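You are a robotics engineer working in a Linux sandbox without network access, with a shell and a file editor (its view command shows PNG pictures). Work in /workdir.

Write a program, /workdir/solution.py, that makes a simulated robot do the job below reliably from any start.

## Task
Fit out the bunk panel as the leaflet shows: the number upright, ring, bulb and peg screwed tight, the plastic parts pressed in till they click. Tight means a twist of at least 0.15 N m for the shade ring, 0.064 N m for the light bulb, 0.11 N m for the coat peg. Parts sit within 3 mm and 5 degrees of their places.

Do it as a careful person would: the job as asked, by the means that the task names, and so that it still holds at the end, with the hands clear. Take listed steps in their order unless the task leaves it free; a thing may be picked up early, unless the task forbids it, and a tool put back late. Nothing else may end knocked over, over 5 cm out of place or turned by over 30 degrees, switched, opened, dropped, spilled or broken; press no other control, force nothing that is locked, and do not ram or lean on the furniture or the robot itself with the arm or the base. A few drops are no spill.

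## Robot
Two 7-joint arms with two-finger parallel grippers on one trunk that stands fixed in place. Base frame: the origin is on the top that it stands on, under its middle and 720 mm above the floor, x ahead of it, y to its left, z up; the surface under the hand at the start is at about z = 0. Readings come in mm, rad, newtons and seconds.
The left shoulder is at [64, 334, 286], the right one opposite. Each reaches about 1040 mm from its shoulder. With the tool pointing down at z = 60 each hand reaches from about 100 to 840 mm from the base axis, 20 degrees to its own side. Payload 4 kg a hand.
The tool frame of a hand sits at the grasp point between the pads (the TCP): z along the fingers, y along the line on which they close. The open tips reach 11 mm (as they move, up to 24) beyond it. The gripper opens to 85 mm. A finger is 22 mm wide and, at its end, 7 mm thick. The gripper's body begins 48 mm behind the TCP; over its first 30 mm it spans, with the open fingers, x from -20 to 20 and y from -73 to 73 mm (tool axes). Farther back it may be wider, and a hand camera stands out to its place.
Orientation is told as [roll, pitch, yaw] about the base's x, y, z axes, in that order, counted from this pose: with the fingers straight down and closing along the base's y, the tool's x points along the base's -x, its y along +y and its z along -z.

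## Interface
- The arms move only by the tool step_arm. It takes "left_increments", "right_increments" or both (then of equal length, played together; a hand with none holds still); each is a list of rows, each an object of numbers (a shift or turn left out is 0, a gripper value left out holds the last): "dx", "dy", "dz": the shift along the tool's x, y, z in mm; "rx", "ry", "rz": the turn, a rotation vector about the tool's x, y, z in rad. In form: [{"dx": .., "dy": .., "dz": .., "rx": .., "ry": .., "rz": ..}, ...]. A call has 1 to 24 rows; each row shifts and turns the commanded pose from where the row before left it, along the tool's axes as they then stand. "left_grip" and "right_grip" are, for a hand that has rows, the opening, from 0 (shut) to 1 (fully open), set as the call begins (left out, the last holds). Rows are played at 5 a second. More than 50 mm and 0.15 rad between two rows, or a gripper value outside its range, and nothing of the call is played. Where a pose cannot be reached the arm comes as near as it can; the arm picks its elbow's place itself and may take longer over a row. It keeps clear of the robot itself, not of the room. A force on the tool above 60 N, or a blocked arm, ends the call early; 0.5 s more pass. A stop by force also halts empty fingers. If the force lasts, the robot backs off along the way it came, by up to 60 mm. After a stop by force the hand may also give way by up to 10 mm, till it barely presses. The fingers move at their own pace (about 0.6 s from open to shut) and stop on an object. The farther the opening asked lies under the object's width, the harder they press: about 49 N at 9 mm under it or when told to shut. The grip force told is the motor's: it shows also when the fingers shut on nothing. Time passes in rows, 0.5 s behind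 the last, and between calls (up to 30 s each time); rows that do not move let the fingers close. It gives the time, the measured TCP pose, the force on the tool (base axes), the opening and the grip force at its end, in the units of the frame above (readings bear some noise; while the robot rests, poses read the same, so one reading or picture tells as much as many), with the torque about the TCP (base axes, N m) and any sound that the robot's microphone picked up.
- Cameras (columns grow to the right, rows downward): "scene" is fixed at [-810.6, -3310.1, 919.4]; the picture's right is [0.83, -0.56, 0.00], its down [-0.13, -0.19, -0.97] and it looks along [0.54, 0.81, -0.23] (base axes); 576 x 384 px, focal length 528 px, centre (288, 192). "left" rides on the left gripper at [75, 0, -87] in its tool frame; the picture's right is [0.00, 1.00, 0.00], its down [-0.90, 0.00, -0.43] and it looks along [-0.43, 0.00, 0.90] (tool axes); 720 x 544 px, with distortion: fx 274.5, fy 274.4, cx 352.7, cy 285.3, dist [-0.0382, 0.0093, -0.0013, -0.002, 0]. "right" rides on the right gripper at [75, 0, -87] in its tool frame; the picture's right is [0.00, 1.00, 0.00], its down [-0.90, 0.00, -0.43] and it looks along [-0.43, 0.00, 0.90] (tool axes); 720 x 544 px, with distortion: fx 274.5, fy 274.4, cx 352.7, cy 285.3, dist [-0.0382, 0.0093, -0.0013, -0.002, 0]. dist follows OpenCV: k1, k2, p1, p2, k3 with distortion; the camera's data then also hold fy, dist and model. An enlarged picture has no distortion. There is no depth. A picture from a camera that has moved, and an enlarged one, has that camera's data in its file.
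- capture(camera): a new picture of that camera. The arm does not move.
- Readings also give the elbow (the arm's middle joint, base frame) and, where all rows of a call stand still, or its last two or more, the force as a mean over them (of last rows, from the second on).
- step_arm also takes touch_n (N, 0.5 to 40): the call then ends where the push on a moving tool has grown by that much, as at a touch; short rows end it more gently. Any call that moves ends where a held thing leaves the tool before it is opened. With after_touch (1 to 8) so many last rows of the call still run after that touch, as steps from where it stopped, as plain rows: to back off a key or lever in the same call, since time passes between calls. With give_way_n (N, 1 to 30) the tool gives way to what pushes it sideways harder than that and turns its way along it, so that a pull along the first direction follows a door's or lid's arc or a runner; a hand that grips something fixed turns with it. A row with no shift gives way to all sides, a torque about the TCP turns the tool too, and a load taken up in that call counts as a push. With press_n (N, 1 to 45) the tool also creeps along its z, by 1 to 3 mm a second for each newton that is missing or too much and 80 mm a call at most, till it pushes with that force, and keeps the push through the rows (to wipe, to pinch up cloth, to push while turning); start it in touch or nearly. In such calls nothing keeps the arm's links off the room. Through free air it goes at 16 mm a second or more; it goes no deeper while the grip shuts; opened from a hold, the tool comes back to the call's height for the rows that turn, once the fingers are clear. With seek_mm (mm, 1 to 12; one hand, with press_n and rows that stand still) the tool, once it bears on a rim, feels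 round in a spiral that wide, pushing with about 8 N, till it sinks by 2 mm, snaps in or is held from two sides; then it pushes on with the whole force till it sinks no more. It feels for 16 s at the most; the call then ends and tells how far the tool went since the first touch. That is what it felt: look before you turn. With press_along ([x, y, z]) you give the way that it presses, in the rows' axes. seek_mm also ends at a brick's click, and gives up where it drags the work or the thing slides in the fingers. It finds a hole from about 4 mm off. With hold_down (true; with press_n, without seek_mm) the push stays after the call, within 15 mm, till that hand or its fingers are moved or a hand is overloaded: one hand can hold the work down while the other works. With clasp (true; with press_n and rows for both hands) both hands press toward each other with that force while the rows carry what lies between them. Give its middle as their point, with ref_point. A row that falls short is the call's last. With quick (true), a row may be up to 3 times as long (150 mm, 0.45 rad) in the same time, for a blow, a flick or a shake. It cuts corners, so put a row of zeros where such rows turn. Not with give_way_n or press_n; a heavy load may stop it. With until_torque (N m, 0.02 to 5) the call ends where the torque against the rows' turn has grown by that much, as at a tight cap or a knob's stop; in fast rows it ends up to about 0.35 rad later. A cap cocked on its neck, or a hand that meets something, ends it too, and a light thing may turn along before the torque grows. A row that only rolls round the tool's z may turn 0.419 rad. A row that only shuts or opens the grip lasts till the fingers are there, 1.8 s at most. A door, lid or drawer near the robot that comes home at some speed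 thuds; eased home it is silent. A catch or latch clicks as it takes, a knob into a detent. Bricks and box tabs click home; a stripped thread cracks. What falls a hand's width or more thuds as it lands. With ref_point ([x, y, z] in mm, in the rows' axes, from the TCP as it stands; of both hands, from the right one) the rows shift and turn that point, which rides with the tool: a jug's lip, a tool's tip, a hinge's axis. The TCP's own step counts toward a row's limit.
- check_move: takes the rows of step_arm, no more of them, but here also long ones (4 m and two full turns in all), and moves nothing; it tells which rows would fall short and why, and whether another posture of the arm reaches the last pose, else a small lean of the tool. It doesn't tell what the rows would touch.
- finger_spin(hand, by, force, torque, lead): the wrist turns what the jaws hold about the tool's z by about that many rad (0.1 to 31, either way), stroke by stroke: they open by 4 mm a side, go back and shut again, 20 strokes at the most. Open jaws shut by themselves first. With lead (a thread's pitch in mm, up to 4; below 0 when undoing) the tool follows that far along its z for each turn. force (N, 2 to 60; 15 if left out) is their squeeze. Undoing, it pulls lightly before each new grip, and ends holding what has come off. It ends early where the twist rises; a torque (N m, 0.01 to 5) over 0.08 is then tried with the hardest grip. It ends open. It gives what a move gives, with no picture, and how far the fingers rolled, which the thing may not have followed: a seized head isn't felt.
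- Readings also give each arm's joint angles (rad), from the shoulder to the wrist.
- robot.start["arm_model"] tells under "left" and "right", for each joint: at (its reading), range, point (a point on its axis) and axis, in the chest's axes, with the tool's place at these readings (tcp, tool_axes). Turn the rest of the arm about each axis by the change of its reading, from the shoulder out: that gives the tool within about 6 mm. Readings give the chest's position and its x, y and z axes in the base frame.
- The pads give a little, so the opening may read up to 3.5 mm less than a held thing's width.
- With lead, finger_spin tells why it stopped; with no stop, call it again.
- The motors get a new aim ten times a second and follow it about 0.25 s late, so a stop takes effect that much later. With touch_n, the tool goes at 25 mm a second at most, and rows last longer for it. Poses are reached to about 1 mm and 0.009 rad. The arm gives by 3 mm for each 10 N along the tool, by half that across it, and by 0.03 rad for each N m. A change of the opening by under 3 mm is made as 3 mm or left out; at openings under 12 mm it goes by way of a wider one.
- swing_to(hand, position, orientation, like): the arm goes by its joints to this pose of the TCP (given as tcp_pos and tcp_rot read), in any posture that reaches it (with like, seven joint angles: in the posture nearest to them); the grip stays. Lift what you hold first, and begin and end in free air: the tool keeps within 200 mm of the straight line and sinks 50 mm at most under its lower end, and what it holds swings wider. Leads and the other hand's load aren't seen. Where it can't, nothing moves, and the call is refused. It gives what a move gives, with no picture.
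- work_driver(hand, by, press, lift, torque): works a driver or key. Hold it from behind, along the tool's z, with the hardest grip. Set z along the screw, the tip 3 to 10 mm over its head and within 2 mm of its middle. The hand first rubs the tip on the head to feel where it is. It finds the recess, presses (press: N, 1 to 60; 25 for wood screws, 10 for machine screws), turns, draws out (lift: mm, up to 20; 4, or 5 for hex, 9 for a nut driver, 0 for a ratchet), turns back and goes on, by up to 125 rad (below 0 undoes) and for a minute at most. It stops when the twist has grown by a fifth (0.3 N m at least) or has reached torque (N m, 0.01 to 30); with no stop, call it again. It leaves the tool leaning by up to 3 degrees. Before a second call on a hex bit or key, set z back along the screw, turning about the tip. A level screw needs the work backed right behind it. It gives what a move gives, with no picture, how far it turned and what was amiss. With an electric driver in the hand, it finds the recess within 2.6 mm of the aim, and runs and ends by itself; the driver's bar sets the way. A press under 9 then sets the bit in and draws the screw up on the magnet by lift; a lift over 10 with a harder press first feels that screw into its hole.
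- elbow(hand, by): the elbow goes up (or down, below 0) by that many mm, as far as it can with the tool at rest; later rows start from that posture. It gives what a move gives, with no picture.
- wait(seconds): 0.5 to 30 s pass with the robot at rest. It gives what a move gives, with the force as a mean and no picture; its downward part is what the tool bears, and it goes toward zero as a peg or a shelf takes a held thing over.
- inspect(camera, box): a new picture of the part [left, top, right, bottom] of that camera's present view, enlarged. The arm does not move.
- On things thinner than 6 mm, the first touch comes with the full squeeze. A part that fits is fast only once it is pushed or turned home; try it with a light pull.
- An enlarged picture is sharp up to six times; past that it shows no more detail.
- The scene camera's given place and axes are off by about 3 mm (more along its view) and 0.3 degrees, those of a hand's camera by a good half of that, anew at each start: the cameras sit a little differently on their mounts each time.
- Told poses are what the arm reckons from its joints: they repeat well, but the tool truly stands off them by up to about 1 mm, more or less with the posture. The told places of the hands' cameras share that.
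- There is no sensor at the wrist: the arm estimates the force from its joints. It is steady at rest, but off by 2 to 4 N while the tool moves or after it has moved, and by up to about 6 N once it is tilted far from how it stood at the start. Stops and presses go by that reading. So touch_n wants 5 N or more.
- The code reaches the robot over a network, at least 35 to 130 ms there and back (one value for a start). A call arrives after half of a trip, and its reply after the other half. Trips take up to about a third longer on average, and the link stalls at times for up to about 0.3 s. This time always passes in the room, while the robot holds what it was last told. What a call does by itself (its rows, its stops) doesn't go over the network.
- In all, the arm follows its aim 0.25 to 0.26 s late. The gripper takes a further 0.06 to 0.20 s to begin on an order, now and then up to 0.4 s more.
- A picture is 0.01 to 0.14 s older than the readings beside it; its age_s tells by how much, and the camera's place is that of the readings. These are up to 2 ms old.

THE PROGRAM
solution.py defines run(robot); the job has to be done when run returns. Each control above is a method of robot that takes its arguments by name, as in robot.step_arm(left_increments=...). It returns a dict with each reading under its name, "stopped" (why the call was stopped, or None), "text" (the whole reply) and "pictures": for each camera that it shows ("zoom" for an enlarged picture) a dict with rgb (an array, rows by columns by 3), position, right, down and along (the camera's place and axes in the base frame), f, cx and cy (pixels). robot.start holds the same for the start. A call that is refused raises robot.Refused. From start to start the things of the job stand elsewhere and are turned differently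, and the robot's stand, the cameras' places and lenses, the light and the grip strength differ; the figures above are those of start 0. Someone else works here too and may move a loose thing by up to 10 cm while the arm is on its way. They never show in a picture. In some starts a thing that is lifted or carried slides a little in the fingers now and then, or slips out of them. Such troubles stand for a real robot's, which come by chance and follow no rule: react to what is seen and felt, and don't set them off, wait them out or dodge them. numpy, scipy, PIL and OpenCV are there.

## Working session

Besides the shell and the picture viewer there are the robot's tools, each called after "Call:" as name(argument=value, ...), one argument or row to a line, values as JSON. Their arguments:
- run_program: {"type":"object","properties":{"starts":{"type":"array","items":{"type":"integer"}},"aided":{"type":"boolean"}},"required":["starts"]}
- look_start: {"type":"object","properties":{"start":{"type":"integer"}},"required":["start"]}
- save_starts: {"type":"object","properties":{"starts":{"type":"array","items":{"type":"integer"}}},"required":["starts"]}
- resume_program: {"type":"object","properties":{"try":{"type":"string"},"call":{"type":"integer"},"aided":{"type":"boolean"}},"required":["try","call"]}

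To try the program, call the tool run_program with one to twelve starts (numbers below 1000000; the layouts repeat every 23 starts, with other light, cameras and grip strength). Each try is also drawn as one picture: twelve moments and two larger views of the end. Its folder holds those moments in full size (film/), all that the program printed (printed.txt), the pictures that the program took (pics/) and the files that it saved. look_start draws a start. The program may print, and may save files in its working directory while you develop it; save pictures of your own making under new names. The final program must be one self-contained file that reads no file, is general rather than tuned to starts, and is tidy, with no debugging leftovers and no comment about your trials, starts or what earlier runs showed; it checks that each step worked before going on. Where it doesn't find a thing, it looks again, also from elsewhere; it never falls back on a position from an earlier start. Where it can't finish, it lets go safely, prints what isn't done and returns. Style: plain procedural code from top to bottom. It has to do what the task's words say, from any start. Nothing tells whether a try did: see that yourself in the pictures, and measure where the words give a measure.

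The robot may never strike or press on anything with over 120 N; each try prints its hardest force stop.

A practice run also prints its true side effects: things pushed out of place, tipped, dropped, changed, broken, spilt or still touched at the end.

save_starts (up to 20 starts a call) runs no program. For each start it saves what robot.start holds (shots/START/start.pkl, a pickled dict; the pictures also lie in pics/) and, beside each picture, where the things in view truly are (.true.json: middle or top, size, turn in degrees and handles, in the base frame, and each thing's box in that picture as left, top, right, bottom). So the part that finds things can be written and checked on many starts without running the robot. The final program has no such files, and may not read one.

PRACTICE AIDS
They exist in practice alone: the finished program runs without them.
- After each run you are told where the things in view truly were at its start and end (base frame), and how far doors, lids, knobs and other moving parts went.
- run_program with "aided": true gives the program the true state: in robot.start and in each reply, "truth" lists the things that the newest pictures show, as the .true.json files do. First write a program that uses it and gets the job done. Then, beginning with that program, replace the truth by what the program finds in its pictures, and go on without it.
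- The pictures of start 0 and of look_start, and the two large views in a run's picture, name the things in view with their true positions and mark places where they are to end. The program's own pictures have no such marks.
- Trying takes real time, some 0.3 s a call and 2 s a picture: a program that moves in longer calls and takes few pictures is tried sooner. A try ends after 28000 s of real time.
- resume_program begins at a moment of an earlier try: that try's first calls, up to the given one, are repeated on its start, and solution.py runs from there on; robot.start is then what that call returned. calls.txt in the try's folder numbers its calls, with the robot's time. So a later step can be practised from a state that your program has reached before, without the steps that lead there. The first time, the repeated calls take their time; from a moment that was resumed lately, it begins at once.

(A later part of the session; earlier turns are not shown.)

Call:
run_program(
  starts=[58,59,60,61,62,63,64,65,66,67,68,69],
)

```text
start 58: the program ran to its end; ended at 1549 s after 707 calls; force stops 0; side effects: none; picture: runs/023_start58/film.png
truly, at the start (base frame, mm): bunk panel middle [345.0, -95.0, 18.0], turned -92.0 degrees; lamp shade middle [37.0, -430.0, 7.0], turned -179.0 degrees; shelf bracket middle [247.0, 299.0, 40.0], turned -108.0 degrees; shelf bracket middle [222.0, 223.0, 40.0], turned -108.0 degrees; phone ledge middle [311.0, 205.0, 38.0], turned -108.0 degrees; shade ring middle [405.0, 445.0, 11.0], turned -86.0 degrees; light bulb middle [445.0, -315.0, 18.0], turned 74.0 degrees; module frame middle [280.0, -483.0, 9.0], turned -14.0 degrees; touch switch module middle [325.0, -382.0, 12.0], turned -1.0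 degrees; wide port module middle [414.0, -437.0, 12.0], turned 4.0 degrees; cover plate middle [239.0, -333.0, 6.0], turned -95.0 degrees; bed number tile middle [327.0, -570.0, 12.0], turned 48.0 degrees; coat peg middle [555.0, 237.0, 14.0], turned -22.0 degrees; leaflet middle [598.0, -144.0, 133.0], turned -89.0 degrees; bulb stand middle [375.0, -307.0, 11.0], turned -90.0 degrees; slotted block middle [263.0, 220.0, 9.0], turned -108.0 degrees
truly, at the end (base frame, mm): bunk panel middle [341.0, -101.0, 18.0], turned -93.0 degrees; lamp shade middle [392.0, -5.0, 39.0], turned -55.0 degrees; shelf bracket middle [294.0, -14.0, 45.0], turned -93.0 degrees; shelf bracket middle [285.0, -183.0, 45.0], turned -93.0 degrees; phone ledge middle [305.0, -99.0, 58.0], turned -93.0 degrees; lamp holder middle [392.0, -5.0, 34.0], turned 87.0 degrees; shade ring middle [392.0, -5.0, 45.0], turned -158.0 degrees; light bulb middle [392.0, -5.0, 76.0], turned -44.0 degrees; touch switch module middle [387.0, -146.0, 29.0], turned 87.0 degrees; wide port module middle [386.0, -175.0, 29.0], turned 87.0 degrees; slim port module middle [384.0, -204.0, 29.0], turned 87.0 degrees; cover plate middle [386.0, -175.0, 33.0], turned -93.0 degrees; bed number tile middle [392.0, -75.0, 24.0], turned -93.0 degrees; coat peg middle [263.0, -97.0, 44.0], turned 103.0 degrees; bulb stand middle [375.0, -305.0, 11.0], turned -90.0 degrees
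All parts are fitted.

start 59: the program ran to its end; ended at 1260 s after 546 calls; force stops 0; side effects: none; picture: runs/023_start59/film.png
truly, at the start (base frame, mm): bunk panel middle [317.0, -202.0, 18.0], turned -91.0 degrees; lamp shade middle [225.0, -422.0, 7.0], turned -150.0 degrees; shelf bracket middle [210.0, 189.0, 40.0], turned -121.0 degrees; shelf bracket middle [170.0, 120.0, 40.0], turned -121.0 degrees; phone ledge middle [252.0, 83.0, 38.0], turned -121.0 degrees; lamp holder middle [406.0, -501.0, 24.0], turned 44.0 degrees; shade ring middle [341.0, 300.0, 11.0], turned 80.0 degrees; light bulb middle [394.0, -412.0, 42.0], turned -104.0 degrees; module frame middle [104.0, -447.0, 9.0], turned -164.0 degrees; touch switch module middle [489.0, -562.0, 12.0], turned 5.0 degrees; wide port module middle [95.0, -228.0, 12.0], turned -98.0 degrees; slim port module middle [22.0, -533.0, 12.0], turned 156.0 degrees; cover plate middle [399.0, -689.0, 6.0], turned -171.0 degrees; bed number tile middle [212.0, -677.0, 12.0], turned 176.0 degrees; coat peg middle [412.0, 190.0, 14.0], turned -38.0 degrees; leaflet middle [559.0, -171.0, 133.0], turned -97.0 degrees
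truly, at the end (base frame, mm): bunk panel middle [316.0, -202.0, 18.0], turned -90.0 degrees; lamp shade middle [362.0, -104.0, 39.0], turned -62.0 degrees; shelf bracket middle [265.0, -116.0, 45.0], turned -90.0 degrees; shelf bracket middle [263.0, -286.0, 45.0], turned -90.0 degrees; phone ledge middle [280.0, -201.0, 58.0], turned -91.0 degrees; lamp holder middle [363.0, -104.0, 34.0], turned 89.0 degrees; shade ring middle [363.0, -104.0, 45.0], turned 48.0 degrees; light bulb middle [363.0, -104.0, 76.0], turned -56.0 degrees; module frame middle [363.0, -274.0, 19.0], turned -90.0 degrees; touch switch module middle [364.0, -245.0, 29.0], turned -90.0 degrees; wide port module middle [363.0, -274.0, 29.0], turned 89.0 degrees; slim port module middle [363.0, -303.0, 30.0], turned 90.0 degrees; cover plate middle [363.0, -274.0, 33.0], turned -90.0 degrees; bed number tile middle [366.0, -174.0, 24.0], turned -90.0 degrees; coat peg middle [238.0, -201.0, 44.0], turned 138.0 degrees; bulb stand middle [394.0, -412.0, 11.0], turned -104.0 degrees
All parts are fitted.

start 60: the program ran to its end; ended at 1441 s after 676 calls; force stops 0; side effects: none; picture: runs/023_start60/film.png
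truly, at the start (base frame, mm): bunk panel middle [289.0, 0.0, 18.0], turned -89.0 degrees; lamp shade middle [465.0, -495.0, 7.0], turned 81.0 degrees; shelf bracket middle [188.0, 410.0, 40.0], turned -95.0 degrees; shelf bracket middle [181.0, 330.0, 40.0], turned -95.0 degrees; phone ledge middle [272.0, 332.0, 38.0], turned -95.0 degrees; lamp holder middle [510.0, -262.0, 24.0], turned 85.0 degrees; shade ring middle [356.0, 488.0, 11.0], turned -76.0 degrees; light bulb middle [320.0, -270.0, 18.0], turned 86.0 degrees; module frame middle [199.0, -400.0, 9.0], turned 179.0 degrees; touch switch module middle [333.0, -416.0, 12.0], turned -117.0 degrees; wide port module middle [60.0, -83.0, 12.0], turned -153.0 degrees; cover plate middle [184.0, -287.0, 6.0], turned -109.0 degrees; bed number tile middle [379.0, -517.0, 12.0], turned -122.0 degrees; coat peg middle [205.0, 524.0, 14.0], turned -6.0 degrees; leaflet middle [570.0, 88.0, 133.0], turned -91.0 degrees; bulb stand middle [375.0, -207.0, 11.0], turned -90.0 degrees
truly, at the end (base frame, mm): bunk panel middle [289.0, 0.0, 18.0], turned -89.0 degrees; lamp shade middle [333.0, 98.0, 39.0], turned 162.0 degrees; shelf bracket middle [236.0, 84.0, 45.0], turned -89.0 degrees; shelf bracket middle [238.0, -86.0, 45.0], turned -89.0 degrees; phone ledge middle [253.0, -1.0, 58.0], turned -89.0 degrees; lamp holder middle [333.0, 99.0, 34.0], turned 91.0 degrees; shade ring middle [333.0, 99.0, 45.0], turned -150.0 degrees; light bulb middle [333.0, 99.0, 76.0], turned -134.0 degrees; module frame middle [337.0, -71.0, 19.0], turned -89.0 degrees; touch switch module middle [337.0, -42.0, 29.0], turned -89.0 degrees; wide port module middle [337.0, -71.0, 29.0], turned -89.0 degrees; slim port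 module middle [338.0, -100.0, 29.0], turned 90.0 degrees; cover plate middle [337.0, -71.0, 33.0], turned 91.0 degrees; bed number tile middle [338.0, 29.0, 24.0], turned -89.0 degrees; coat peg middle [211.0, -1.0, 44.0], turned 20.0 degrees; slotted block middle [222.0, 336.0, 9.0], turned -95.0 degrees
Trying again: the fingers missed the shade.
All parts are fitted.

start 61: the program ran to its end; ended at 1423 s after 637 calls; force stops 1, the hardest at 60 N; side effects: none; picture: runs/023_start61/film.png
truly, at the start (base frame, mm): bunk panel middle [311.0, -87.0, 18.0], turned -92.0 degrees; lamp shade middle [465.0, -436.0, 7.0], turned 156.0 degrees; shelf bracket middle [217.0, 276.0, 40.0], turned -92.0 degrees; shelf bracket middle [214.0, 196.0, 40.0], turned -92.0 degrees; phone ledge middle [304.0, 203.0, 38.0], turned -92.0 degrees; lamp holder middle [163.0, -569.0, 24.0], turned 108.0 degrees; light bulb middle [86.0, -428.0, 18.0], turned 42.0 degrees; module frame middle [213.0, -333.0, 9.0], turned -87.0 degrees; touch switch module middle [153.0, -204.0, 12.0], turned -179.0 degrees; wide port module middle [143.0, -49.0, 12.0], turned -139.0 degrees; slim port module middle [95.0, -143.0, 12.0], turned -171.0 degrees; cover plate middle [326.0, -551.0, 6.0], turned 146.0 degrees; bed number tile middle [479.0, -332.0, 12.0], turned 52.0 degrees; coat peg middle [467.0, 232.0, 14.0], turned 38.0 degrees; leaflet middle [602.0, -74.0, 133.0], turned -95.0 degrees; bulb stand middle [375.0, -307.0, 11.0], turned -90.0 degrees
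truly, at the end (base frame, mm): bunk panel middle [311.0, -87.0, 18.0], turned -92.0 degrees; lamp shade middle [359.0, 9.0, 39.0], turned -103.0 degrees; shelf bracket middle [261.0, -1.0, 45.0], turned -92.0 degrees; shelf bracket middle [256.0, -171.0, 45.0], turned -92.0 degrees; phone ledge middle [275.0, -86.0, 58.0], turned -92.0 degrees; lamp holder middle [360.0, 9.0, 34.0], turned 178.0 degrees; shade ring middle [360.0, 9.0, 45.0], turned -140.0 degrees; light bulb middle [360.0, 9.0, 76.0], turned -11.0 degrees; touch switch module middle [357.0, -132.0, 29.0], turned 88.0 degrees; wide port module middle [357.0, -161.0, 29.0], turned 89.0 degrees; slim port module middle [356.0, -190.0, 29.0], turned 89.0 degrees; cover plate middle [357.0, -161.0, 33.0], turned -91.0 degrees; bed number tile middle [362.0, -61.0, 24.0], turned -92.0 degrees; coat peg middle [233.0, -85.0, 44.0], turned -154.0 degrees; bulb stand middle [372.0, -307.0, 11.0], turned -90.0 degrees
Trying again: the right arm did not get through (stopped in row 5 (right hand): the force on the tool passed its limit at 60 N (the readings are from after the stop); the commanded pose is now the measured one).
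The holder is let down where it is: the holder was not seen in the fingers.
Trying again: the left arm did not get through (stopped in row 3 (left hand): the held thing left the tool; the commanded pose is now the measured one).
Trying again: the right arm did not get through (stopped in row 8 (right hand): the held thing left the tool; the commanded pose is now the measured one).
All parts are fitted.

start 62: the program ran to its end; ended at 1501 s after 659 calls; force stops 1, the hardest at 60 N; side effects: none; picture: runs/023_start62/film.png
truly, at the start (base frame, mm): bunk panel middle [271.0, 62.0, 18.0], turned -90.0 degrees; lamp shade middle [416.0, -385.0, 7.0], turned -164.0 degrees; shelf bracket middle [214.0, 457.0, 40.0], turned -105.0 degrees; shelf bracket middle [194.0, 379.0, 40.0], turned -105.0 degrees; phone ledge middle [283.0, 366.0, 38.0], turned -105.0 degrees; lamp holder middle [399.0, -151.0, 24.0], turned -82.0 degrees; shade ring middle [436.0, 443.0, 11.0], turned 14.0 degrees; light bulb middle [330.0, -405.0, 18.0], turned 30.0 degrees; module frame middle [186.0, -189.0, 9.0], turned -91.0 degrees; touch switch module middle [62.0, -94.0, 12.0], turned 54.0 degrees; wide port module middle [6.0, -213.0, 12.0], turned 56.0 degrees; slim port module middle [108.0, -206.0, 12.0], turned -46.0 degrees; cover plate middle [199.0, -413.0, 6.0], turned 113.0 degrees; bed number tile middle [459.0, -223.0, 12.0], turned -31.0 degrees; coat peg middle [437.0, 543.0, 14.0], turned 105.0 degrees; leaflet middle [522.0, 104.0, 133.0], turned -92.0 degrees
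truly, at the end (base frame, mm): bunk panel middle [270.0, 61.0, 18.0], turned -90.0 degrees; lamp shade middle [316.0, 159.0, 39.0], turned -101.0 degrees; shelf bracket middle [218.0, 146.0, 45.0], turned -90.0 degrees; shelf bracket middle [218.0, -23.0, 45.0], turned -90.0 degrees; phone ledge middle [234.0, 61.0, 58.0], turned -90.0 degrees; lamp holder middle [316.0, 159.0, 34.0], turned -90.0 degrees; shade ring middle [316.0, 159.0, 45.0], turned -53.0 degrees; light bulb middle [316.0, 159.0, 76.0], turned -47.0 degrees; touch switch module middle [318.0, 18.0, 29.0], turned -90.0 degrees; wide port module middle [318.0, -11.0, 29.0], turned -90.0 degrees; slim port module middle [318.0, -40.0, 29.0], turned 90.0 degrees; cover plate middle [318.0, -11.0, 33.0], turned -90.0 degrees; bed number tile middle [320.0, 89.0, 24.0], turned -90.0 degrees; coat peg middle [192.0, 61.0, 44.0], turned 20.0 degrees; slotted block middle [235.0, 379.0, 9.0], turned -105.0 degrees
Trying again: the ring did not screw on.
Trying again: the frame does not sit in its place.
All parts are fitted.

start 63: the program ran to its end; ended at 1428 s after 614 calls; force stops 0; side effects: none; picture: runs/023_start63/film.png
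truly, at the start (base frame, mm): bunk panel middle [224.0, 72.0, 18.0], turned 8.0 degrees; lamp shade middle [434.0, -311.0, 7.0], turned -60.0 degrees; shelf bracket middle [189.0, 468.0, 40.0], turned -95.0 degrees; shelf bracket middle [181.0, 389.0, 40.0], turned -95.0 degrees; phone ledge middle [272.0, 390.0, 38.0], turned -95.0 degrees; lamp holder middle [329.0, -180.0, 24.0], turned 116.0 degrees; shade ring middle [437.0, 483.0, 11.0], turned 79.0 degrees; light bulb middle [446.0, -140.0, 18.0], turned 82.0 degrees; module frame middle [222.0, -136.0, 9.0], turned -89.0 degrees; touch switch module middle [119.0, -103.0, 12.0], turned 173.0 degrees; wide port module middle [154.0, -173.0, 12.0], turned -71.0 degrees; slim port module middle [294.0, -108.0, 12.0], turned 11.0 degrees; cover plate middle [188.0, -325.0, 6.0], turned 168.0 degrees; bed number tile middle [322.0, -308.0, 12.0], turned 149.0 degrees; coat peg middle [351.0, 319.0, 14.0], turned 59.0 degrees; bulb stand middle [375.0, -107.0, 11.0], turned -90.0 degrees
truly, at the end (base frame, mm): bunk panel middle [223.0, 72.0, 18.0], turned 8.0 degrees; lamp shade middle [119.0, 103.0, 39.0], turned 16.0 degrees; shelf bracket middle [146.0, 8.0, 45.0], turned 9.0 degrees; shelf bracket middle [314.0, 33.0, 45.0], turned 9.0 degrees; phone ledge middle [228.0, 36.0, 58.0], turned 9.0 degrees; lamp holder middle [119.0, 103.0, 34.0], turned -171.0 degrees; shade ring middle [119.0, 103.0, 45.0], turned 83.0 degrees; light bulb middle [119.0, 103.0, 76.0], turned 28.0 degrees; touch switch module middle [258.0, 126.0, 29.0], turned -172.0 degrees; wide port module middle [287.0, 130.0, 29.0], turned 8.0 degrees; slim port module middle [316.0, 135.0, 29.0], turned -172.0 degrees; cover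 plate middle [287.0, 130.0, 33.0], turned -172.0 degrees; bed number tile middle [188.0, 117.0, 24.0], turned 9.0 degrees; coat peg middle [234.0, -5.0, 44.0], turned -138.0 degrees; slotted block middle [223.0, 395.0, 9.0], turned -95.0 degrees
All parts are fitted.

start 64: the program ran to its end; ended at 1434 s after 629 calls; force stops 0; side effects: none; picture: runs/023_start64/film.png
truly, at the start (base frame, mm): bunk panel middle [312.0, 216.0, 18.0], turned -90.0 degrees; lamp shade middle [586.0, -71.0, 7.0], turned -166.0 degrees; shelf bracket middle [309.0, 597.0, 40.0], turned -99.0 degrees; shelf bracket middle [296.0, 518.0, 40.0], turned -99.0 degrees; phone ledge middle [386.0, 513.0, 38.0], turned -99.0 degrees; lamp holder middle [378.0, -131.0, 24.0], turned -134.0 degrees; shade ring middle [207.0, 594.0, 11.0], turned -162.0 degrees; light bulb middle [303.0, -25.0, 25.0], turned 3.0 degrees; module frame middle [254.0, -146.0, 9.0], turned 9.0 degrees; touch switch module middle [464.0, -269.0, 12.0], turned 152.0 degrees; wide port module middle [167.0, 131.0, 12.0], turned -41.0 degrees; slim port module middle [396.0, -205.0, 12.0], turned 178.0 degrees; cover plate middle [132.0, -122.0, 6.0], turned 105.0 degrees; bed number tile middle [340.0, -299.0, 12.0], turned -123.0 degrees; slotted block middle [337.0, 522.0, 9.0], turned -99.0 degrees; bulb stand middle [255.0, -13.0, 11.0], turned -110.0 degrees
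truly, at the end (base frame, mm): bunk panel middle [311.0, 218.0, 18.0], turned -90.0 degrees; lamp shade middle [357.0, 316.0, 39.0], turned -131.0 degrees; shelf bracket middle [259.0, 303.0, 45.0], turned -91.0 degrees; shelf bracket middle [258.0, 133.0, 45.0], turned -91.0 degrees; phone ledge middle [274.0, 218.0, 58.0], turned -91.0 degrees; lamp holder middle [357.0, 316.0, 34.0], turned -91.0 degrees; shade ring middle [357.0, 316.0, 45.0], turned 145.0 degrees; light bulb middle [357.0, 316.0, 76.0], turned 51.0 degrees; touch switch module middle [358.0, 175.0, 29.0], turned 90.0 degrees; wide port module middle [358.0, 146.0, 29.0], turned -91.0 degrees; slim port module middle [358.0, 117.0, 29.0], turned -91.0 degrees; cover plate middle [358.0, 146.0, 33.0], turned 90.0 degrees; bed number tile middle [361.0, 246.0, 24.0], turned -90.0 degrees; coat peg middle [233.0, 219.0, 44.0], turned -74.0 degrees; slotted block middle [336.0, 522.0, 9.0], turned -99.0 degrees
All parts are fitted.

start 65: the program ran to its end; ended at 5659 s after 2697 calls; force stops 0; side effects: none; picture: runs/023_start65/film.png
truly, at the start (base frame, mm): bunk panel middle [298.0, 105.0, 18.0], turned -89.0 degrees; lamp shade middle [310.0, -353.0, 7.0], turned -4.0 degrees; shelf bracket middle [234.0, 483.0, 40.0], turned -91.0 degrees; shelf bracket middle [233.0, 403.0, 40.0], turned -91.0 degrees; phone ledge middle [323.0, 412.0, 38.0], turned -91.0 degrees; lamp holder middle [400.0, -197.0, 24.0], turned -89.0 degrees; shade ring middle [432.0, 371.0, 11.0], turned -159.0 degrees; light bulb middle [441.0, -99.0, 17.0], turned 38.0 degrees; module frame middle [67.0, -170.0, 9.0], turned 48.0 degrees; touch switch module middle [551.0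, -304.0, 12.0], turned 104.0 degrees; wide port module middle [124.0, 78.0, 12.0], turned 8.0 degrees; slim port module middle [470.0, -227.0, 12.0], turned 7.0 degrees; cover plate middle [293.0, -211.0, 6.0], turned -1.0 degrees; bed number tile middle [286.0, -120.0, 12.0], turned -129.0 degrees; bulb stand middle [381.0, -115.0, 11.0], turned -76.0 degrees; leaflet middle [602.0, 102.0, 133.0], turned -87.0 degrees
truly, at the end (base frame, mm): bunk panel middle [298.0, 105.0, 18.0], turned -89.0 degrees; lamp shade middle [343.0, 203.0, 39.0], turned 63.0 degrees; shelf bracket middle [234.0, 483.0, 40.0], turned -91.0 degrees; shelf bracket middle [233.0, 403.0, 40.0], turned -91.0 degrees; phone ledge middle [323.0, 412.0, 38.0], turned -91.0 degrees; shade ring middle [343.0, 204.0, 45.0], turned 149.0 degrees; light bulb middle [343.0, 204.0, 76.0], turned 120.0 degrees; touch switch module middle [347.0, 63.0, 29.0], turned -90.0 degrees; wide port module middle [347.0, 34.0, 29.0], turned -90.0 degrees; slim port module middle [347.0, 5.0, 29.0], turned -89.0 degrees; cover plate middle [347.0, 34.0, 33.0], turned 91.0 degrees; bed number tile middle [348.0, 134.0, 24.0], turned -89.0 degrees; coat peg middle [220.0, 104.0, 44.0], turned -29.0 degrees; slotted block middle [273.0, 413.0, 9.0], turned -91.0 degrees
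Trying again: the fingers missed the shade.
Trying again: the bulb did not screw on.
Trying again: the fingers missed the frame.
Trying again: the orange module met something.
Trying again: the orange module met something.
Trying again: the right arm did not get through (stopped in row 24 (right hand): the held thing left the tool; the commanded pose is now the measured one).
Trying again: the blue module met something.
Trying again: the blue module met something.
Trying again: the blue module met something.
Trying again: the blue module met something.
Trying again: the blue module met something.
Trying again: the blue module met something.
Trying again: the blue module met something.
Trying again: the blue module met something.
Trying again: the blue module met something.
The blue module is let down where it is: the left arm did not get through (stopped in row 22 (left hand): the held thing left the tool; the commanded pose is now the measured one).
Trying again: the blue module met something.
Trying again: the blue module met something.
Trying again: the left bracket was not found.
Trying again: the left bracket was not found.
Trying again: the left bracket was not found.
Trying again: the left bracket was not found.
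Trying again: the left bracket was not found.
Trying again: the left bracket was not found.
Trying again: the left bracket was not found.
Trying again: the left bracket was not found.
Trying again: the left bracket was not found.
Trying again: the left bracket was not found.
Trying again: the left bracket was not found.
Trying again: the left bracket was not found.
Trying again: the left bracket was not found.
Trying again: the left bracket was not found.
Not fitted: left bracket, right bracket, ledge.

start 66: the program ran to its end; ended at 1670 s after 728 calls; force stops 1, the hardest at 60 N; side effects: none; picture: runs/023_start66/film.png
truly, at the start (base frame, mm): bunk panel middle [259.0, 48.0, 18.0], turned -4.0 degrees; lamp shade middle [62.0, -158.0, 7.0], turned 49.0 degrees; shelf bracket middle [248.0, 369.0, 40.0], turned -88.0 degrees; shelf bracket middle [251.0, 289.0, 40.0], turned -88.0 degrees; phone ledge middle [341.0, 303.0, 38.0], turned -88.0 degrees; lamp holder middle [494.0, -274.0, 24.0], turned 20.0 degrees; shade ring middle [407.0, 444.0, 11.0], turned -8.0 degrees; light bulb middle [392.0, -111.0, 18.0], turned 86.0 degrees; module frame middle [239.0, -163.0, 9.0], turned -23.0 degrees; touch switch module middle [162.0, -392.0, 12.0], turned 12.0 degrees; wide port module middle [404.0, -294.0, 12.0], turned 165.0 degrees; slim port module middle [425.0, -414.0, 12.0], turned -8.0 degrees; cover plate middle [296.0, -319.0, 6.0], turned 100.0 degrees; bed number tile middle [232.0, -489.0, 12.0], turned -172.0 degrees; coat peg middle [427.0, 281.0, 14.0], turned -61.0 degrees; bulb stand middle [375.0, -207.0, 11.0], turned -90.0 degrees
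truly, at the end (base frame, mm): bunk panel middle [260.0, 50.0, 18.0], turned -5.0 degrees; lamp shade middle [166.0, 104.0, 39.0], turned -139.0 degrees; shelf bracket middle [171.0, 6.0, 45.0], turned -5.0 degrees; shelf bracket middle [340.0, -9.0, 45.0], turned -5.0 degrees; phone ledge middle [257.0, 14.0, 58.0], turned -5.0 degrees; lamp holder middle [166.0, 105.0, 34.0], turned 86.0 degrees; shade ring middle [166.0, 105.0, 45.0], turned -95.0 degrees; light bulb middle [166.0, 105.0, 76.0], turned 120.0 degrees; module frame middle [336.0, 92.0, 19.0], turned -5.0 degrees; touch switch module middle [307.0, 94.0, 29.0], turned -5.0 degrees; wide port module middle [336.0, 92.0, 29.0], turned -5.0 degrees; slim port module middle [364.0, 90.0, 29.0], turned -5.0 degrees; cover plate middle [336.0, 92.0, 33.0], turned 175.0 degrees; bed number tile middle [236.0, 103.0, 24.0], turned -5.0 degrees; coat peg middle [253.0, -27.0, 44.0], turned -176.0 degrees; slotted block middle [291.0, 301.0, 9.0], turned -88.0 degrees
Trying again: the fingers missed the ring.
Trying again: the fingers missed the orange module.
Trying again: the fingers missed the orange module.
Trying again: the fingers missed the orange module.
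All parts are fitted.

start 67: the program ran to its end; ended at 1411 s after 633 calls; force stops 0; side effects: none; picture: runs/023_start67/film.png
truly, at the start (base frame, mm): bunk panel middle [303.0, 105.0, 18.0], turned -92.0 degrees; lamp shade middle [336.0, -181.0, 7.0], turned -9.0 degrees; shelf bracket middle [191.0, 483.0, 40.0], turned -98.0 degrees; shelf bracket middle [180.0, 404.0, 40.0], turned -98.0 degrees; phone ledge middle [271.0, 401.0, 38.0], turned -98.0 degrees; lamp holder middle [485.0, -197.0, 24.0], turned -164.0 degrees; shade ring middle [156.0, 590.0, 11.0], turned 58.0 degrees; light bulb middle [420.0, -101.0, 17.0], turned -57.0 degrees; module frame middle [223.0, -182.0, 9.0], turned -89.0 degrees; wide port module middle [144.0, -23.0, 12.0], turned -51.0 degrees; cover plate middle [200.0, -357.0, 6.0], turned -30.0 degrees; bed number tile middle [383.0, -269.0, 12.0], turned -163.0 degrees; coat peg middle [303.0, 605.0, 14.0], turned 132.0 degrees; leaflet middle [570.0, 161.0, 133.0], turned -86.0 degrees; bulb stand middle [375.0, -107.0, 11.0], turned -90.0 degrees; slotted block middle [221.0, 408.0, 9.0], turned -98.0 degrees
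truly, at the end (base frame, mm): bunk panel middle [303.0, 106.0, 18.0], turned -92.0 degrees; lamp shade middle [352.0, 203.0, 39.0], turned 43.0 degrees; shelf bracket middle [253.0, 193.0, 45.0], turned -92.0 degrees; shelf bracket middle [247.0, 23.0, 45.0], turned -92.0 degrees; phone ledge middle [266.0, 107.0, 58.0], turned -92.0 degrees; lamp holder middle [352.0, 202.0, 34.0], turned -92.0 degrees; shade ring middle [352.0, 202.0, 45.0], turned -39.0 degrees; light bulb middle [352.0, 202.0, 76.0], turned 110.0 degrees; touch switch module middle [349.0, 61.0, 29.0], turned 88.0 degrees; wide port module middle [348.0, 32.0, 29.0], turned 88.0 degrees; slim port module middle [347.0, 3.0, 29.0], turned 88.0 degrees; cover plate middle [348.0, 32.0, 33.0], turned 88.0 degrees; bed number tile middle [354.0, 132.0, 24.0], turned -92.0 degrees; coat peg middle [225.0, 109.0, 44.0], turned 28.0 degrees; slotted block middle [221.0, 408.0, 9.0], turned -98.0 degrees
Trying again: the left arm did not get through (stopped in row 3 (left hand): the held thing left the tool; the commanded pose is now the measured one).
Trying again: the left arm did not get through (stopped in row 14 (left hand): the held thing left the tool; the commanded pose is now the measured one).
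Trying again: the left arm did not get through (stopped in row 14 (left hand): the held thing left the tool; the commanded pose is now the measured one).
All parts are fitted.

start 68: the program ran to its end; ended at 1410 s after 597 calls; force stops 0; side effects: none; picture: runs/023_start68/film.png
truly, at the start (base frame, mm): bunk panel middle [295.0, 100.0, 18.0], turned -90.0 degrees; lamp shade middle [351.0, -218.0, 7.0], turned -176.0 degrees; shelf bracket middle [256.0, 459.0, 40.0], turned -90.0 degrees; shelf bracket middle [255.0, 379.0, 40.0], turned -90.0 degrees; phone ledge middle [345.0, 389.0, 38.0], turned -90.0 degrees; lamp holder middle [423.0, -132.0, 24.0], turned -95.0 degrees; shade ring middle [483.0, 339.0, 11.0], turned -49.0 degrees; light bulb middle [348.0, -113.0, 42.0], turned -55.0 degrees; module frame middle [106.0, -108.0, 9.0], turned -167.0 degrees; touch switch module middle [377.0, -323.0, 12.0], turned 172.0 degrees; wide port module middle [422.0, -251.0, 12.0], turned 62.0 degrees; slim port module middle [109.0, 107.0, 12.0], turned 101.0 degrees; cover plate middle [236.0, -294.0, 6.0], turned 10.0 degrees; bed number tile middle [496.0, -254.0, 12.0], turned 126.0 degrees; bulb stand middle [348.0, -113.0, 11.0], turned -55.0 degrees; leaflet middle [593.0, 39.0, 133.0], turned -87.0 degrees
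truly, at the end (base frame, mm): bunk panel middle [295.0, 101.0, 18.0], turned -90.0 degrees; lamp shade middle [341.0, 199.0, 39.0], turned -147.0 degrees; shelf bracket middle [243.0, 186.0, 45.0], turned -90.0 degrees; shelf bracket middle [242.0, 16.0, 45.0], turned -90.0 degrees; phone ledge middle [258.0, 101.0, 58.0], turned -90.0 degrees; lamp holder middle [341.0, 199.0, 34.0], turned -90.0 degrees; shade ring middle [341.0, 199.0, 45.0], turned -84.0 degrees; light bulb middle [341.0, 199.0, 76.0], turned -24.0 degrees; module frame middle [343.0, 29.0, 19.0], turned -90.0 degrees; touch switch module middle [343.0, 58.0, 29.0], turned -90.0 degrees; wide port module middle [343.0, 29.0, 29.0], turned -90.0 degrees; slim port module middle [343.0, 0.0, 29.0], turned 90.0 degrees; cover plate middle [343.0, 29.0, 33.0], turned 90.0 degrees; bed number tile middle [345.0, 129.0, 24.0], turned -90.0 degrees; coat peg middle [217.0, 101.0, 44.0], turned 48.0 degrees; slotted block middle [295.0, 389.0, 9.0], turned -90.0 degrees
Trying again: the peg was not seen in the fingers.
The peg is let down where it is: the peg was not seen in the fingers.
All parts are fitted.

start 69: the program ran to its end; ended at 1477 s after 646 calls; force stops 0; side effects: none; picture: runs/023_start69/film.png
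truly, at the start (base frame, mm): bunk panel middle [343.0, -208.0, 18.0], turned -92.0 degrees; lamp shade middle [547.0, -603.0, 7.0], turned 98.0 degrees; shelf bracket middle [131.0, 159.0, 40.0], turned -71.0 degrees; shelf bracket middle [157.0, 83.0, 40.0], turned -71.0 degrees; phone ledge middle [239.0, 122.0, 38.0], turned -71.0 degrees; lamp holder middle [499.0, -502.0, 24.0], turned -171.0 degrees; shade ring middle [298.0, 297.0, 11.0], turned -37.0 degrees; light bulb middle [55.0, -154.0, 18.0], turned -164.0 degrees; module frame middle [296.0, -553.0, 9.0], turned -3.0 degrees; touch switch module middle [329.0, -698.0, 12.0], turned -82.0 degrees; wide port module middle [406.0, -664.0, 12.0], turned -69.0 degrees; bed number tile middle [301.0, -415.0, 12.0], turned -104.0 degrees; coat peg middle [447.0, 141.0, 14.0], turned -174.0 degrees; leaflet middle [618.0, -173.0, 133.0], turned -88.0 degrees; bulb stand middle [375.0, -407.0, 11.0], turned -90.0 degrees
truly, at the end (base frame, mm): bunk panel middle [342.0, -207.0, 18.0], turned -92.0 degrees; lamp shade middle [391.0, -111.0, 39.0], turned 146.0 degrees; shelf bracket middle [292.0, -121.0, 45.0], turned -92.0 degrees; shelf bracket middle [288.0, -291.0, 45.0], turned -91.0 degrees; phone ledge middle [306.0, -206.0, 58.0], turned -92.0 degrees; lamp holder middle [391.0, -111.0, 34.0], turned -92.0 degrees; shade ring middle [391.0, -111.0, 45.0], turned -78.0 degrees; light bulb middle [391.0, -111.0, 76.0], turned 63.0 degrees; module frame middle [388.0, -281.0, 19.0], turned -92.0 degrees; touch switch module middle [389.0, -252.0, 29.0], turned -91.0 degrees; wide port module middle [388.0, -281.0, 29.0], turned 89.0 degrees; slim port module middle [387.0, -310.0, 29.0], turned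 -91.0 degrees; cover plate middle [388.0, -281.0, 33.0], turned -92.0 degrees; bed number tile middle [393.0, -181.0, 24.0], turned -92.0 degrees; coat peg middle [264.0, -205.0, 44.0], turned -149.0 degrees; bulb stand middle [375.0, -407.0, 11.0], turned -90.0 degrees
All parts are fitted.
```

```bash
cd /workdir; sed 's/All parts are fitted./OK/' /tmp/r1.txt | grep -v "{} OK" | cut -c1-220; echo; wc -l /tmp/r1.txt; grep -c LADEN /tmp/r1.txt; grep -o "'\(hit\|short\)[^,}]*" /tmp/r1.txt | sort | uniq -c | sort -rn | head -12; cat dev/lg.py
```

```text
19:1 cpu 16 sim 495 high 75 takes 6 {'rrt18': 13} {'no way to take the frame.': 14} Not fitted: frame, orange 
1:2 cpu 28 sim 739 high 89 takes 11 {'rrt18': 2} {'no way to take the black module.': 14} Not fitted: black module, 
4:3 cpu 40 sim 926 high 78 takes 17 {'rrt18': 1} {'no way to take the cover.': 14} Not fitted: cover, peg, ti

54 /tmp/r1.txt
12
      2 'hit-10(black module)': 3
      1 'hit-5(peg)': 2
      1 'hit-5(cover)': 6
      1 'hit-5(black module)': 5
      1 'hit-5(black module)': 1
      1 'hit-30(tile)': 1
      1 'hit-25(tile)': 3
      1 'hit-20(tile)': 1
      1 'hit-20(frame)': 3
      1 'hit-15(black module)': 2
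      1 'hit-10(tile)': 2
      1 'hit-10(ring)': 3
import sys,re,signal
signal.signal(signal.SIGPIPE,signal.SIG_DFL)
v='-v' in sys.argv; vv='-vv' in sys.argv; a=[x for x in sys.argv[1:] if not x.startswith('-')]
on=len(a)<2
for l in open('/workdir/runs/%s/log.txt'%a[0]):
    l=l.rstrip(); m=re.match(r'\[(\d+) (\d+)\] (.*)',l)
    n=int(m.group(1)) if m else None
    def hit(x): return (n is not None and n>=int(x)) if x.isdigit() else '===== '+x in l
    if len(a)>1 and not on and hit(a[1]): on=True
    elif len(a)>2 and on and hit(a[2]): break
    if not on: continue
    if not m:
        if re.match(r'\S*(Error|Trouble|Refused)',l) or 'missing [' in l and 'missing []' not in l: print(l[-200:])
        elif l.startswith('  File') and v: print(l[20:])
        continue
    t=re.sub(r"'head pan, tilt': \[[^\]]*\],? ?",'',m.group(3)); t=re.sub(r"'stops so far': \d+,? ?",'',t).replace('{}','').replace("'",'').replace('step_arm ','').replace(', give_way_n: 3','')
    t=re.sub(r'stopped in row (\d+) \(\w+ hand\):',r'@\1',t); t=re.sub(r' cpu [0-4]\.\d','',t); t=re.sub(r'-0\.0\b','0',t); t=re.sub(r'(?<=\d)\.0\b','',t)
    t=t.replace('the twist at the wrist rose to the torque asked for','TIGHT').replace('change in tool ','').replace('measure_','').replace('agree ','a')
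    call='->' in t and ' F [' in t
    if 'TEXT' in t or ' picture ' in t: continue
    if call:
        key='@' in t or 'heard' in t or 'finger_spin' in t
        if not (vv or key or (v and ('press_n' in t or 'touch_n' in t))): continue
        if not vv: t=re.sub(r' M \[[^\]]*\]','',t)
        if 'part(' in t and not vv: t=re.sub(r'-> \[[^\]]*\]','',t)
    elif 'seen_again' in t and not (v or vv): t=re.sub(r'\([^)]*\) -> ','',t)
    print(m.group(1),m.group(2)+'s' if '=====' in t else '',re.sub(' +',' ',t).replace(', ',',')[:240])
```

```bash
cd /workdir && grep "=====\|TROUBLE\|best_match\|approach\|PRINT" runs/023_start65/log.txt | grep -v "seat_part TROUBLE\|recover TROUBLE" | cut -c1-200 | head -70
```

```text
[39 95] ===== holder
[45 138] approach holder right cost 2.9 open 42 lean 0/0 base panel from (400.5 -197.8 0.3 | 0.0 0.0 90.5) to (342.4 203.1 10.0 | 0.0 0.0 -179.2) cpu 1.7
[79 190] ===== shade
[87 210] approach shade left cost 3.1 open 74 lean 15/15 base None from (311.5 -357.4 2.3 | 0.0 -0.0 -0.7) to (340.0 -300.0 0.0 | 0.0 0.0 0.0) cpu 2.5
[92 219] take TROUBLE the fingers missed the shade
[92 219] PRINT Trying again: the fingers missed the shade.
[104 240] best_match shade [94, 97, 104] table 0.30 (334.5 -352.7 0.6 | 0.0 -0.0 3.7) space 0.24 (334.8 -353.9 -0.4 | 2.9 12.3 -14.8) cpu 1.6
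[104 240] ===== shade
[107 246] approach shade right cost 3.7 open 74 lean 0/0 base panel from (334.9 -353.2 0.6 | 0.0 -0.1 4.9) to (342.5 202.9 31.7 | 0.1 0.0 75.9) cpu 0.4
[125 276] ===== ring
[131 288] approach ring left cost 4.5 open 53 lean 0/0 base panel from (436.4 372.2 0.7 | 0.0 -0.0 11.7) to (342.9 202.5 33.4 | 0.0 -0.1 -29.1) cpu 0.5
[154 402] ===== bulb
[157 415] approach bulb left cost 10.0 open 54 lean 21/52 base stand from (451.4 -61.0 8.5 | 0.0 71.1 -101.1) to (381.0 -115.0 4.6 | 0.1 0.1 -105.7) cpu 1.5
[176 444] ===== bulb
[184 458] approach bulb right cost 1.4 open 61 lean 0/0 base panel from (378.6 -122.0 4.7 | 0.0 0.0 -109.0) to (338.6 200.7 38.9 | -0.0 0.2 -74.1) cpu 1.2
[209 527] PRINT Trying again: the bulb did not screw on.
[220 548] best_match bulb [212, 214, 220] table 0.22 (483.8 -24.8 4.7 | -0.0 71.0 114.9) space 0.32 (456.0 59.7 45.3 | 129.6 42.9 36.7) cpu 2.6
[220 548] ===== bulb
[223 558] approach bulb left cost 5.2 open 61 lean 15/39 base None from (455.3 64.9 49.2 | 162.3 60.6 79.6) to (482.9 459.6 5.3 | -36.9 66.0 -159.5) cpu 3.1
[237 581] ===== bulb
[244 598] approach bulb right cost 4.0 open 61 lean 41/30 base stand from (479.8 459.1 6.4 | -36.9 66.0 -164.3) to (384.9 -113.5 1.7 | 0.0 -0.0 -166.1) cpu 2.9
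[258 622] ===== bulb
[260 625] approach bulb right cost 3.1 open 61 lean 0/0 base panel from (382.0 -115.7 4.8 | -0.1 -0.0 -165.1) to (342.6 202.6 37.7 | 0.1 0.0 -179.1) cpu 0.6
[278 740] ===== frame
[285 758] approach frame left cost 3.4 open 20 lean 15/15 base None from (70.1 -173.5 1.7 | 0.1 0.0 -132.5) to (400.0 -360.0 0.0 | 0.0 0.0 -150.0) cpu 1.3
[290 767] take TROUBLE the fingers missed the frame
[290 767] PRINT Trying again: the fingers missed the frame.
[297 779] best_match frame [292, 294, 297] table 0.27 (98.4 -121.4 -0.6 | 0.2 0.2 -131.9) space 0.16 (99.8 -119.9 30.6 | 179.6 -2.5 -131.6) cpu 3.3
[297 779] ===== frame
[300 789] approach frame left cost 2.3 open 20 lean 0/0 base panel from (97.3 -122.2 0.8 | 0.1 0.1 -131.8) to (346.7 32.8 9.7 | 0.1 0.2 -89.4) cpu 0.4
[317 810] ===== orange module
[322 823] approach orange module left cost 6.3 open 48 lean 45/45 base None from (561.9 -307.6 9.6 | -20.5 89.9 138.4) to (520.0 -360.0 0.0 | 0.0 0.0 -90.0) cpu 2.9
[348 859] set_down TROUBLE the orange module met something
[348 859] PRINT Trying again: the orange module met something.
[373 905] best_match orange module [368, 370, 373] table 0.62 (564.5 -310.6 13.0 | 127.3 89.9 -74.1) space 0.73 (564.5 -310.6 13.0 | 132.5 89.6 -68.9) cpu 2.4
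[373 905] ===== orange module
[382 932] approach orange module left cost 5.8 open 48 lean 45/45 base None from (561.2 -308.1 9.7 | -12.1 90.0 146.3) to (520.0 -360.0 0.0 | 0.0 0.0 -90.0) cpu 3.3
[410 973] set_down TROUBLE the orange module met something
[410 973] PRINT Trying again: the orange module met something.
[434 1017] best_match orange module [429, 431, 434] table 0.61 (564.5 -310.4 13.5 | 138.4 89.9 -61.6) space 0.73 (564.6 -310.4 13.6 | 147.4 89.4 -52.5) cpu 2.4
[434 1017] ===== orange module
[444 1050] approach orange module left cost 5.7 open 48 lean 45/45 base None from (561.4 -308.2 9.7 | -10.0 90.0 150.0) to (520.0 -360.0 0.0 | 0.0 0.0 -90.0) cpu 3.3
[464 1083] ===== orange module
[471 1102] approach orange module right cost 4.4 open 48 lean 0/0 base panel from (521.3 -353.7 0.4 | -0.1 0.1 -89.6) to (351.7 62.0 14.7 | -0.1 0.0 -89.3) cpu 0.5
[487 1129] travel TROUBLE the right arm did not get through (stopped in row 24 (right hand): the held thing left the tool; the commanded pose is now the measured one)
[487 1129] line_up TROUBLE the right arm did not get through (stopped in row 24 (right hand): the held thing left the tool; the commanded pose is now the measured one)
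[487 1129] set_down TROUBLE the right arm did not get through (stopped in row 24 (right hand): the held thing left the tool; the commanded pose is now the measured one)
[487 1129] PRINT Trying again: the right arm did not get through (stopped in row 24 (right hand): the held thing left the tool; the commanded pose is now the measured one).
[495 1140] best_match frame [491, 493, 495] table 0.10 (298.2 -212.6 16.7 | -179.9 0.0 179.5) space 0.75 (347.2 33.8 12.3 | -0.5 -0.6 90.6) cpu 3.7
[502 1154] best_match orange module [497, 500, 502] table 0.49 (503.5 -295.5 1.6 | -0.1 -0.0 94.9) space 0.49 (503.3 -295.6 31.7 | -179.1 0.1 -85.1) cpu 2.3
[502 1154] ===== frame
[505 1161] approach frame right cost 3.2 open 20 lean 0/0 base panel from (347.2 33.7 11.4 | -0.1 -0.4 90.8) to (347.5 32.9 10.6 | -0.1 -0.2 -89.1) cpu 0.4
[526 1194] ===== orange module
[542 1232] approach orange module right cost 4.4 open 48 lean 0/0 base panel from (502.9 -296.3 0.4 | 0.1 0.0 -85.1) to (346.7 62.2 14.0 | 0.0 -0.1 90.8) cpu 2.9
[587 1301] ===== blue module
[596 1322] approach blue module left cost 3.3 open 48 lean 15/15 base None from (144.2 75.2 11.6 | 118.5 -89.9 -125.0) to (147.0 -127.5 12.0 | -150.0 -90.0 0.0) cpu 5.2
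[608 1343] ===== blue module
[613 1353] approach blue module left cost 5.8 open 48 lean 30/60 base None from (155.6 -123.2 10.3 | -47.5 -89.9 -102.9) to (160.0 -180.0 0.0 | 0.0 0.0 0.0) cpu 3.4
[638 1391] set_down TROUBLE the blue module met something
[638 1391] PRINT Trying again: the blue module met something.
[656 1420] best_match blue module [652, 654, 656] table 0.24 (181.6 -113.1 11.8 | -53.9 89.9 155.6) space 0.30 (151.2 -127.5 2.7 | 62.5 -87.6 146.8) cpu 2.2
[656 1420] ===== blue module
[660 1428] approach blue module left cost 6.8 open 48 lean 30/60 base None from (155.7 -123.6 10.2 | -29.0 -89.9 -121.2) to (160.0 -180.0 0.0 | 0.0 0.0 0.0) cpu 2.0
[686 1467] set_down TROUBLE the blue module met something
[686 1467] PRINT Trying again: the blue module met something.
[704 1497] best_match blue module [700, 702, 704] table 0.25 (154.8 -129.3 10.8 | 102.8 89.9 132.1) space 0.30 (152.9 -129.3 5.6 | -95.0 76.9 -65.7) cpu 2.3
[704 1497] ===== blue module
[708 1505] approach blue module left cost 7.1 open 48 lean 30/60 base None from (155.5 -124.8 10.5 | -44.4 -89.9 -106.2) to (160.0 -180.0 0.0 | 0.0 0.0 0.0) cpu 2.3
[734 1544] set_down TROUBLE the blue module met something
[734 1544] PRINT Trying again: the blue module met something.
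```

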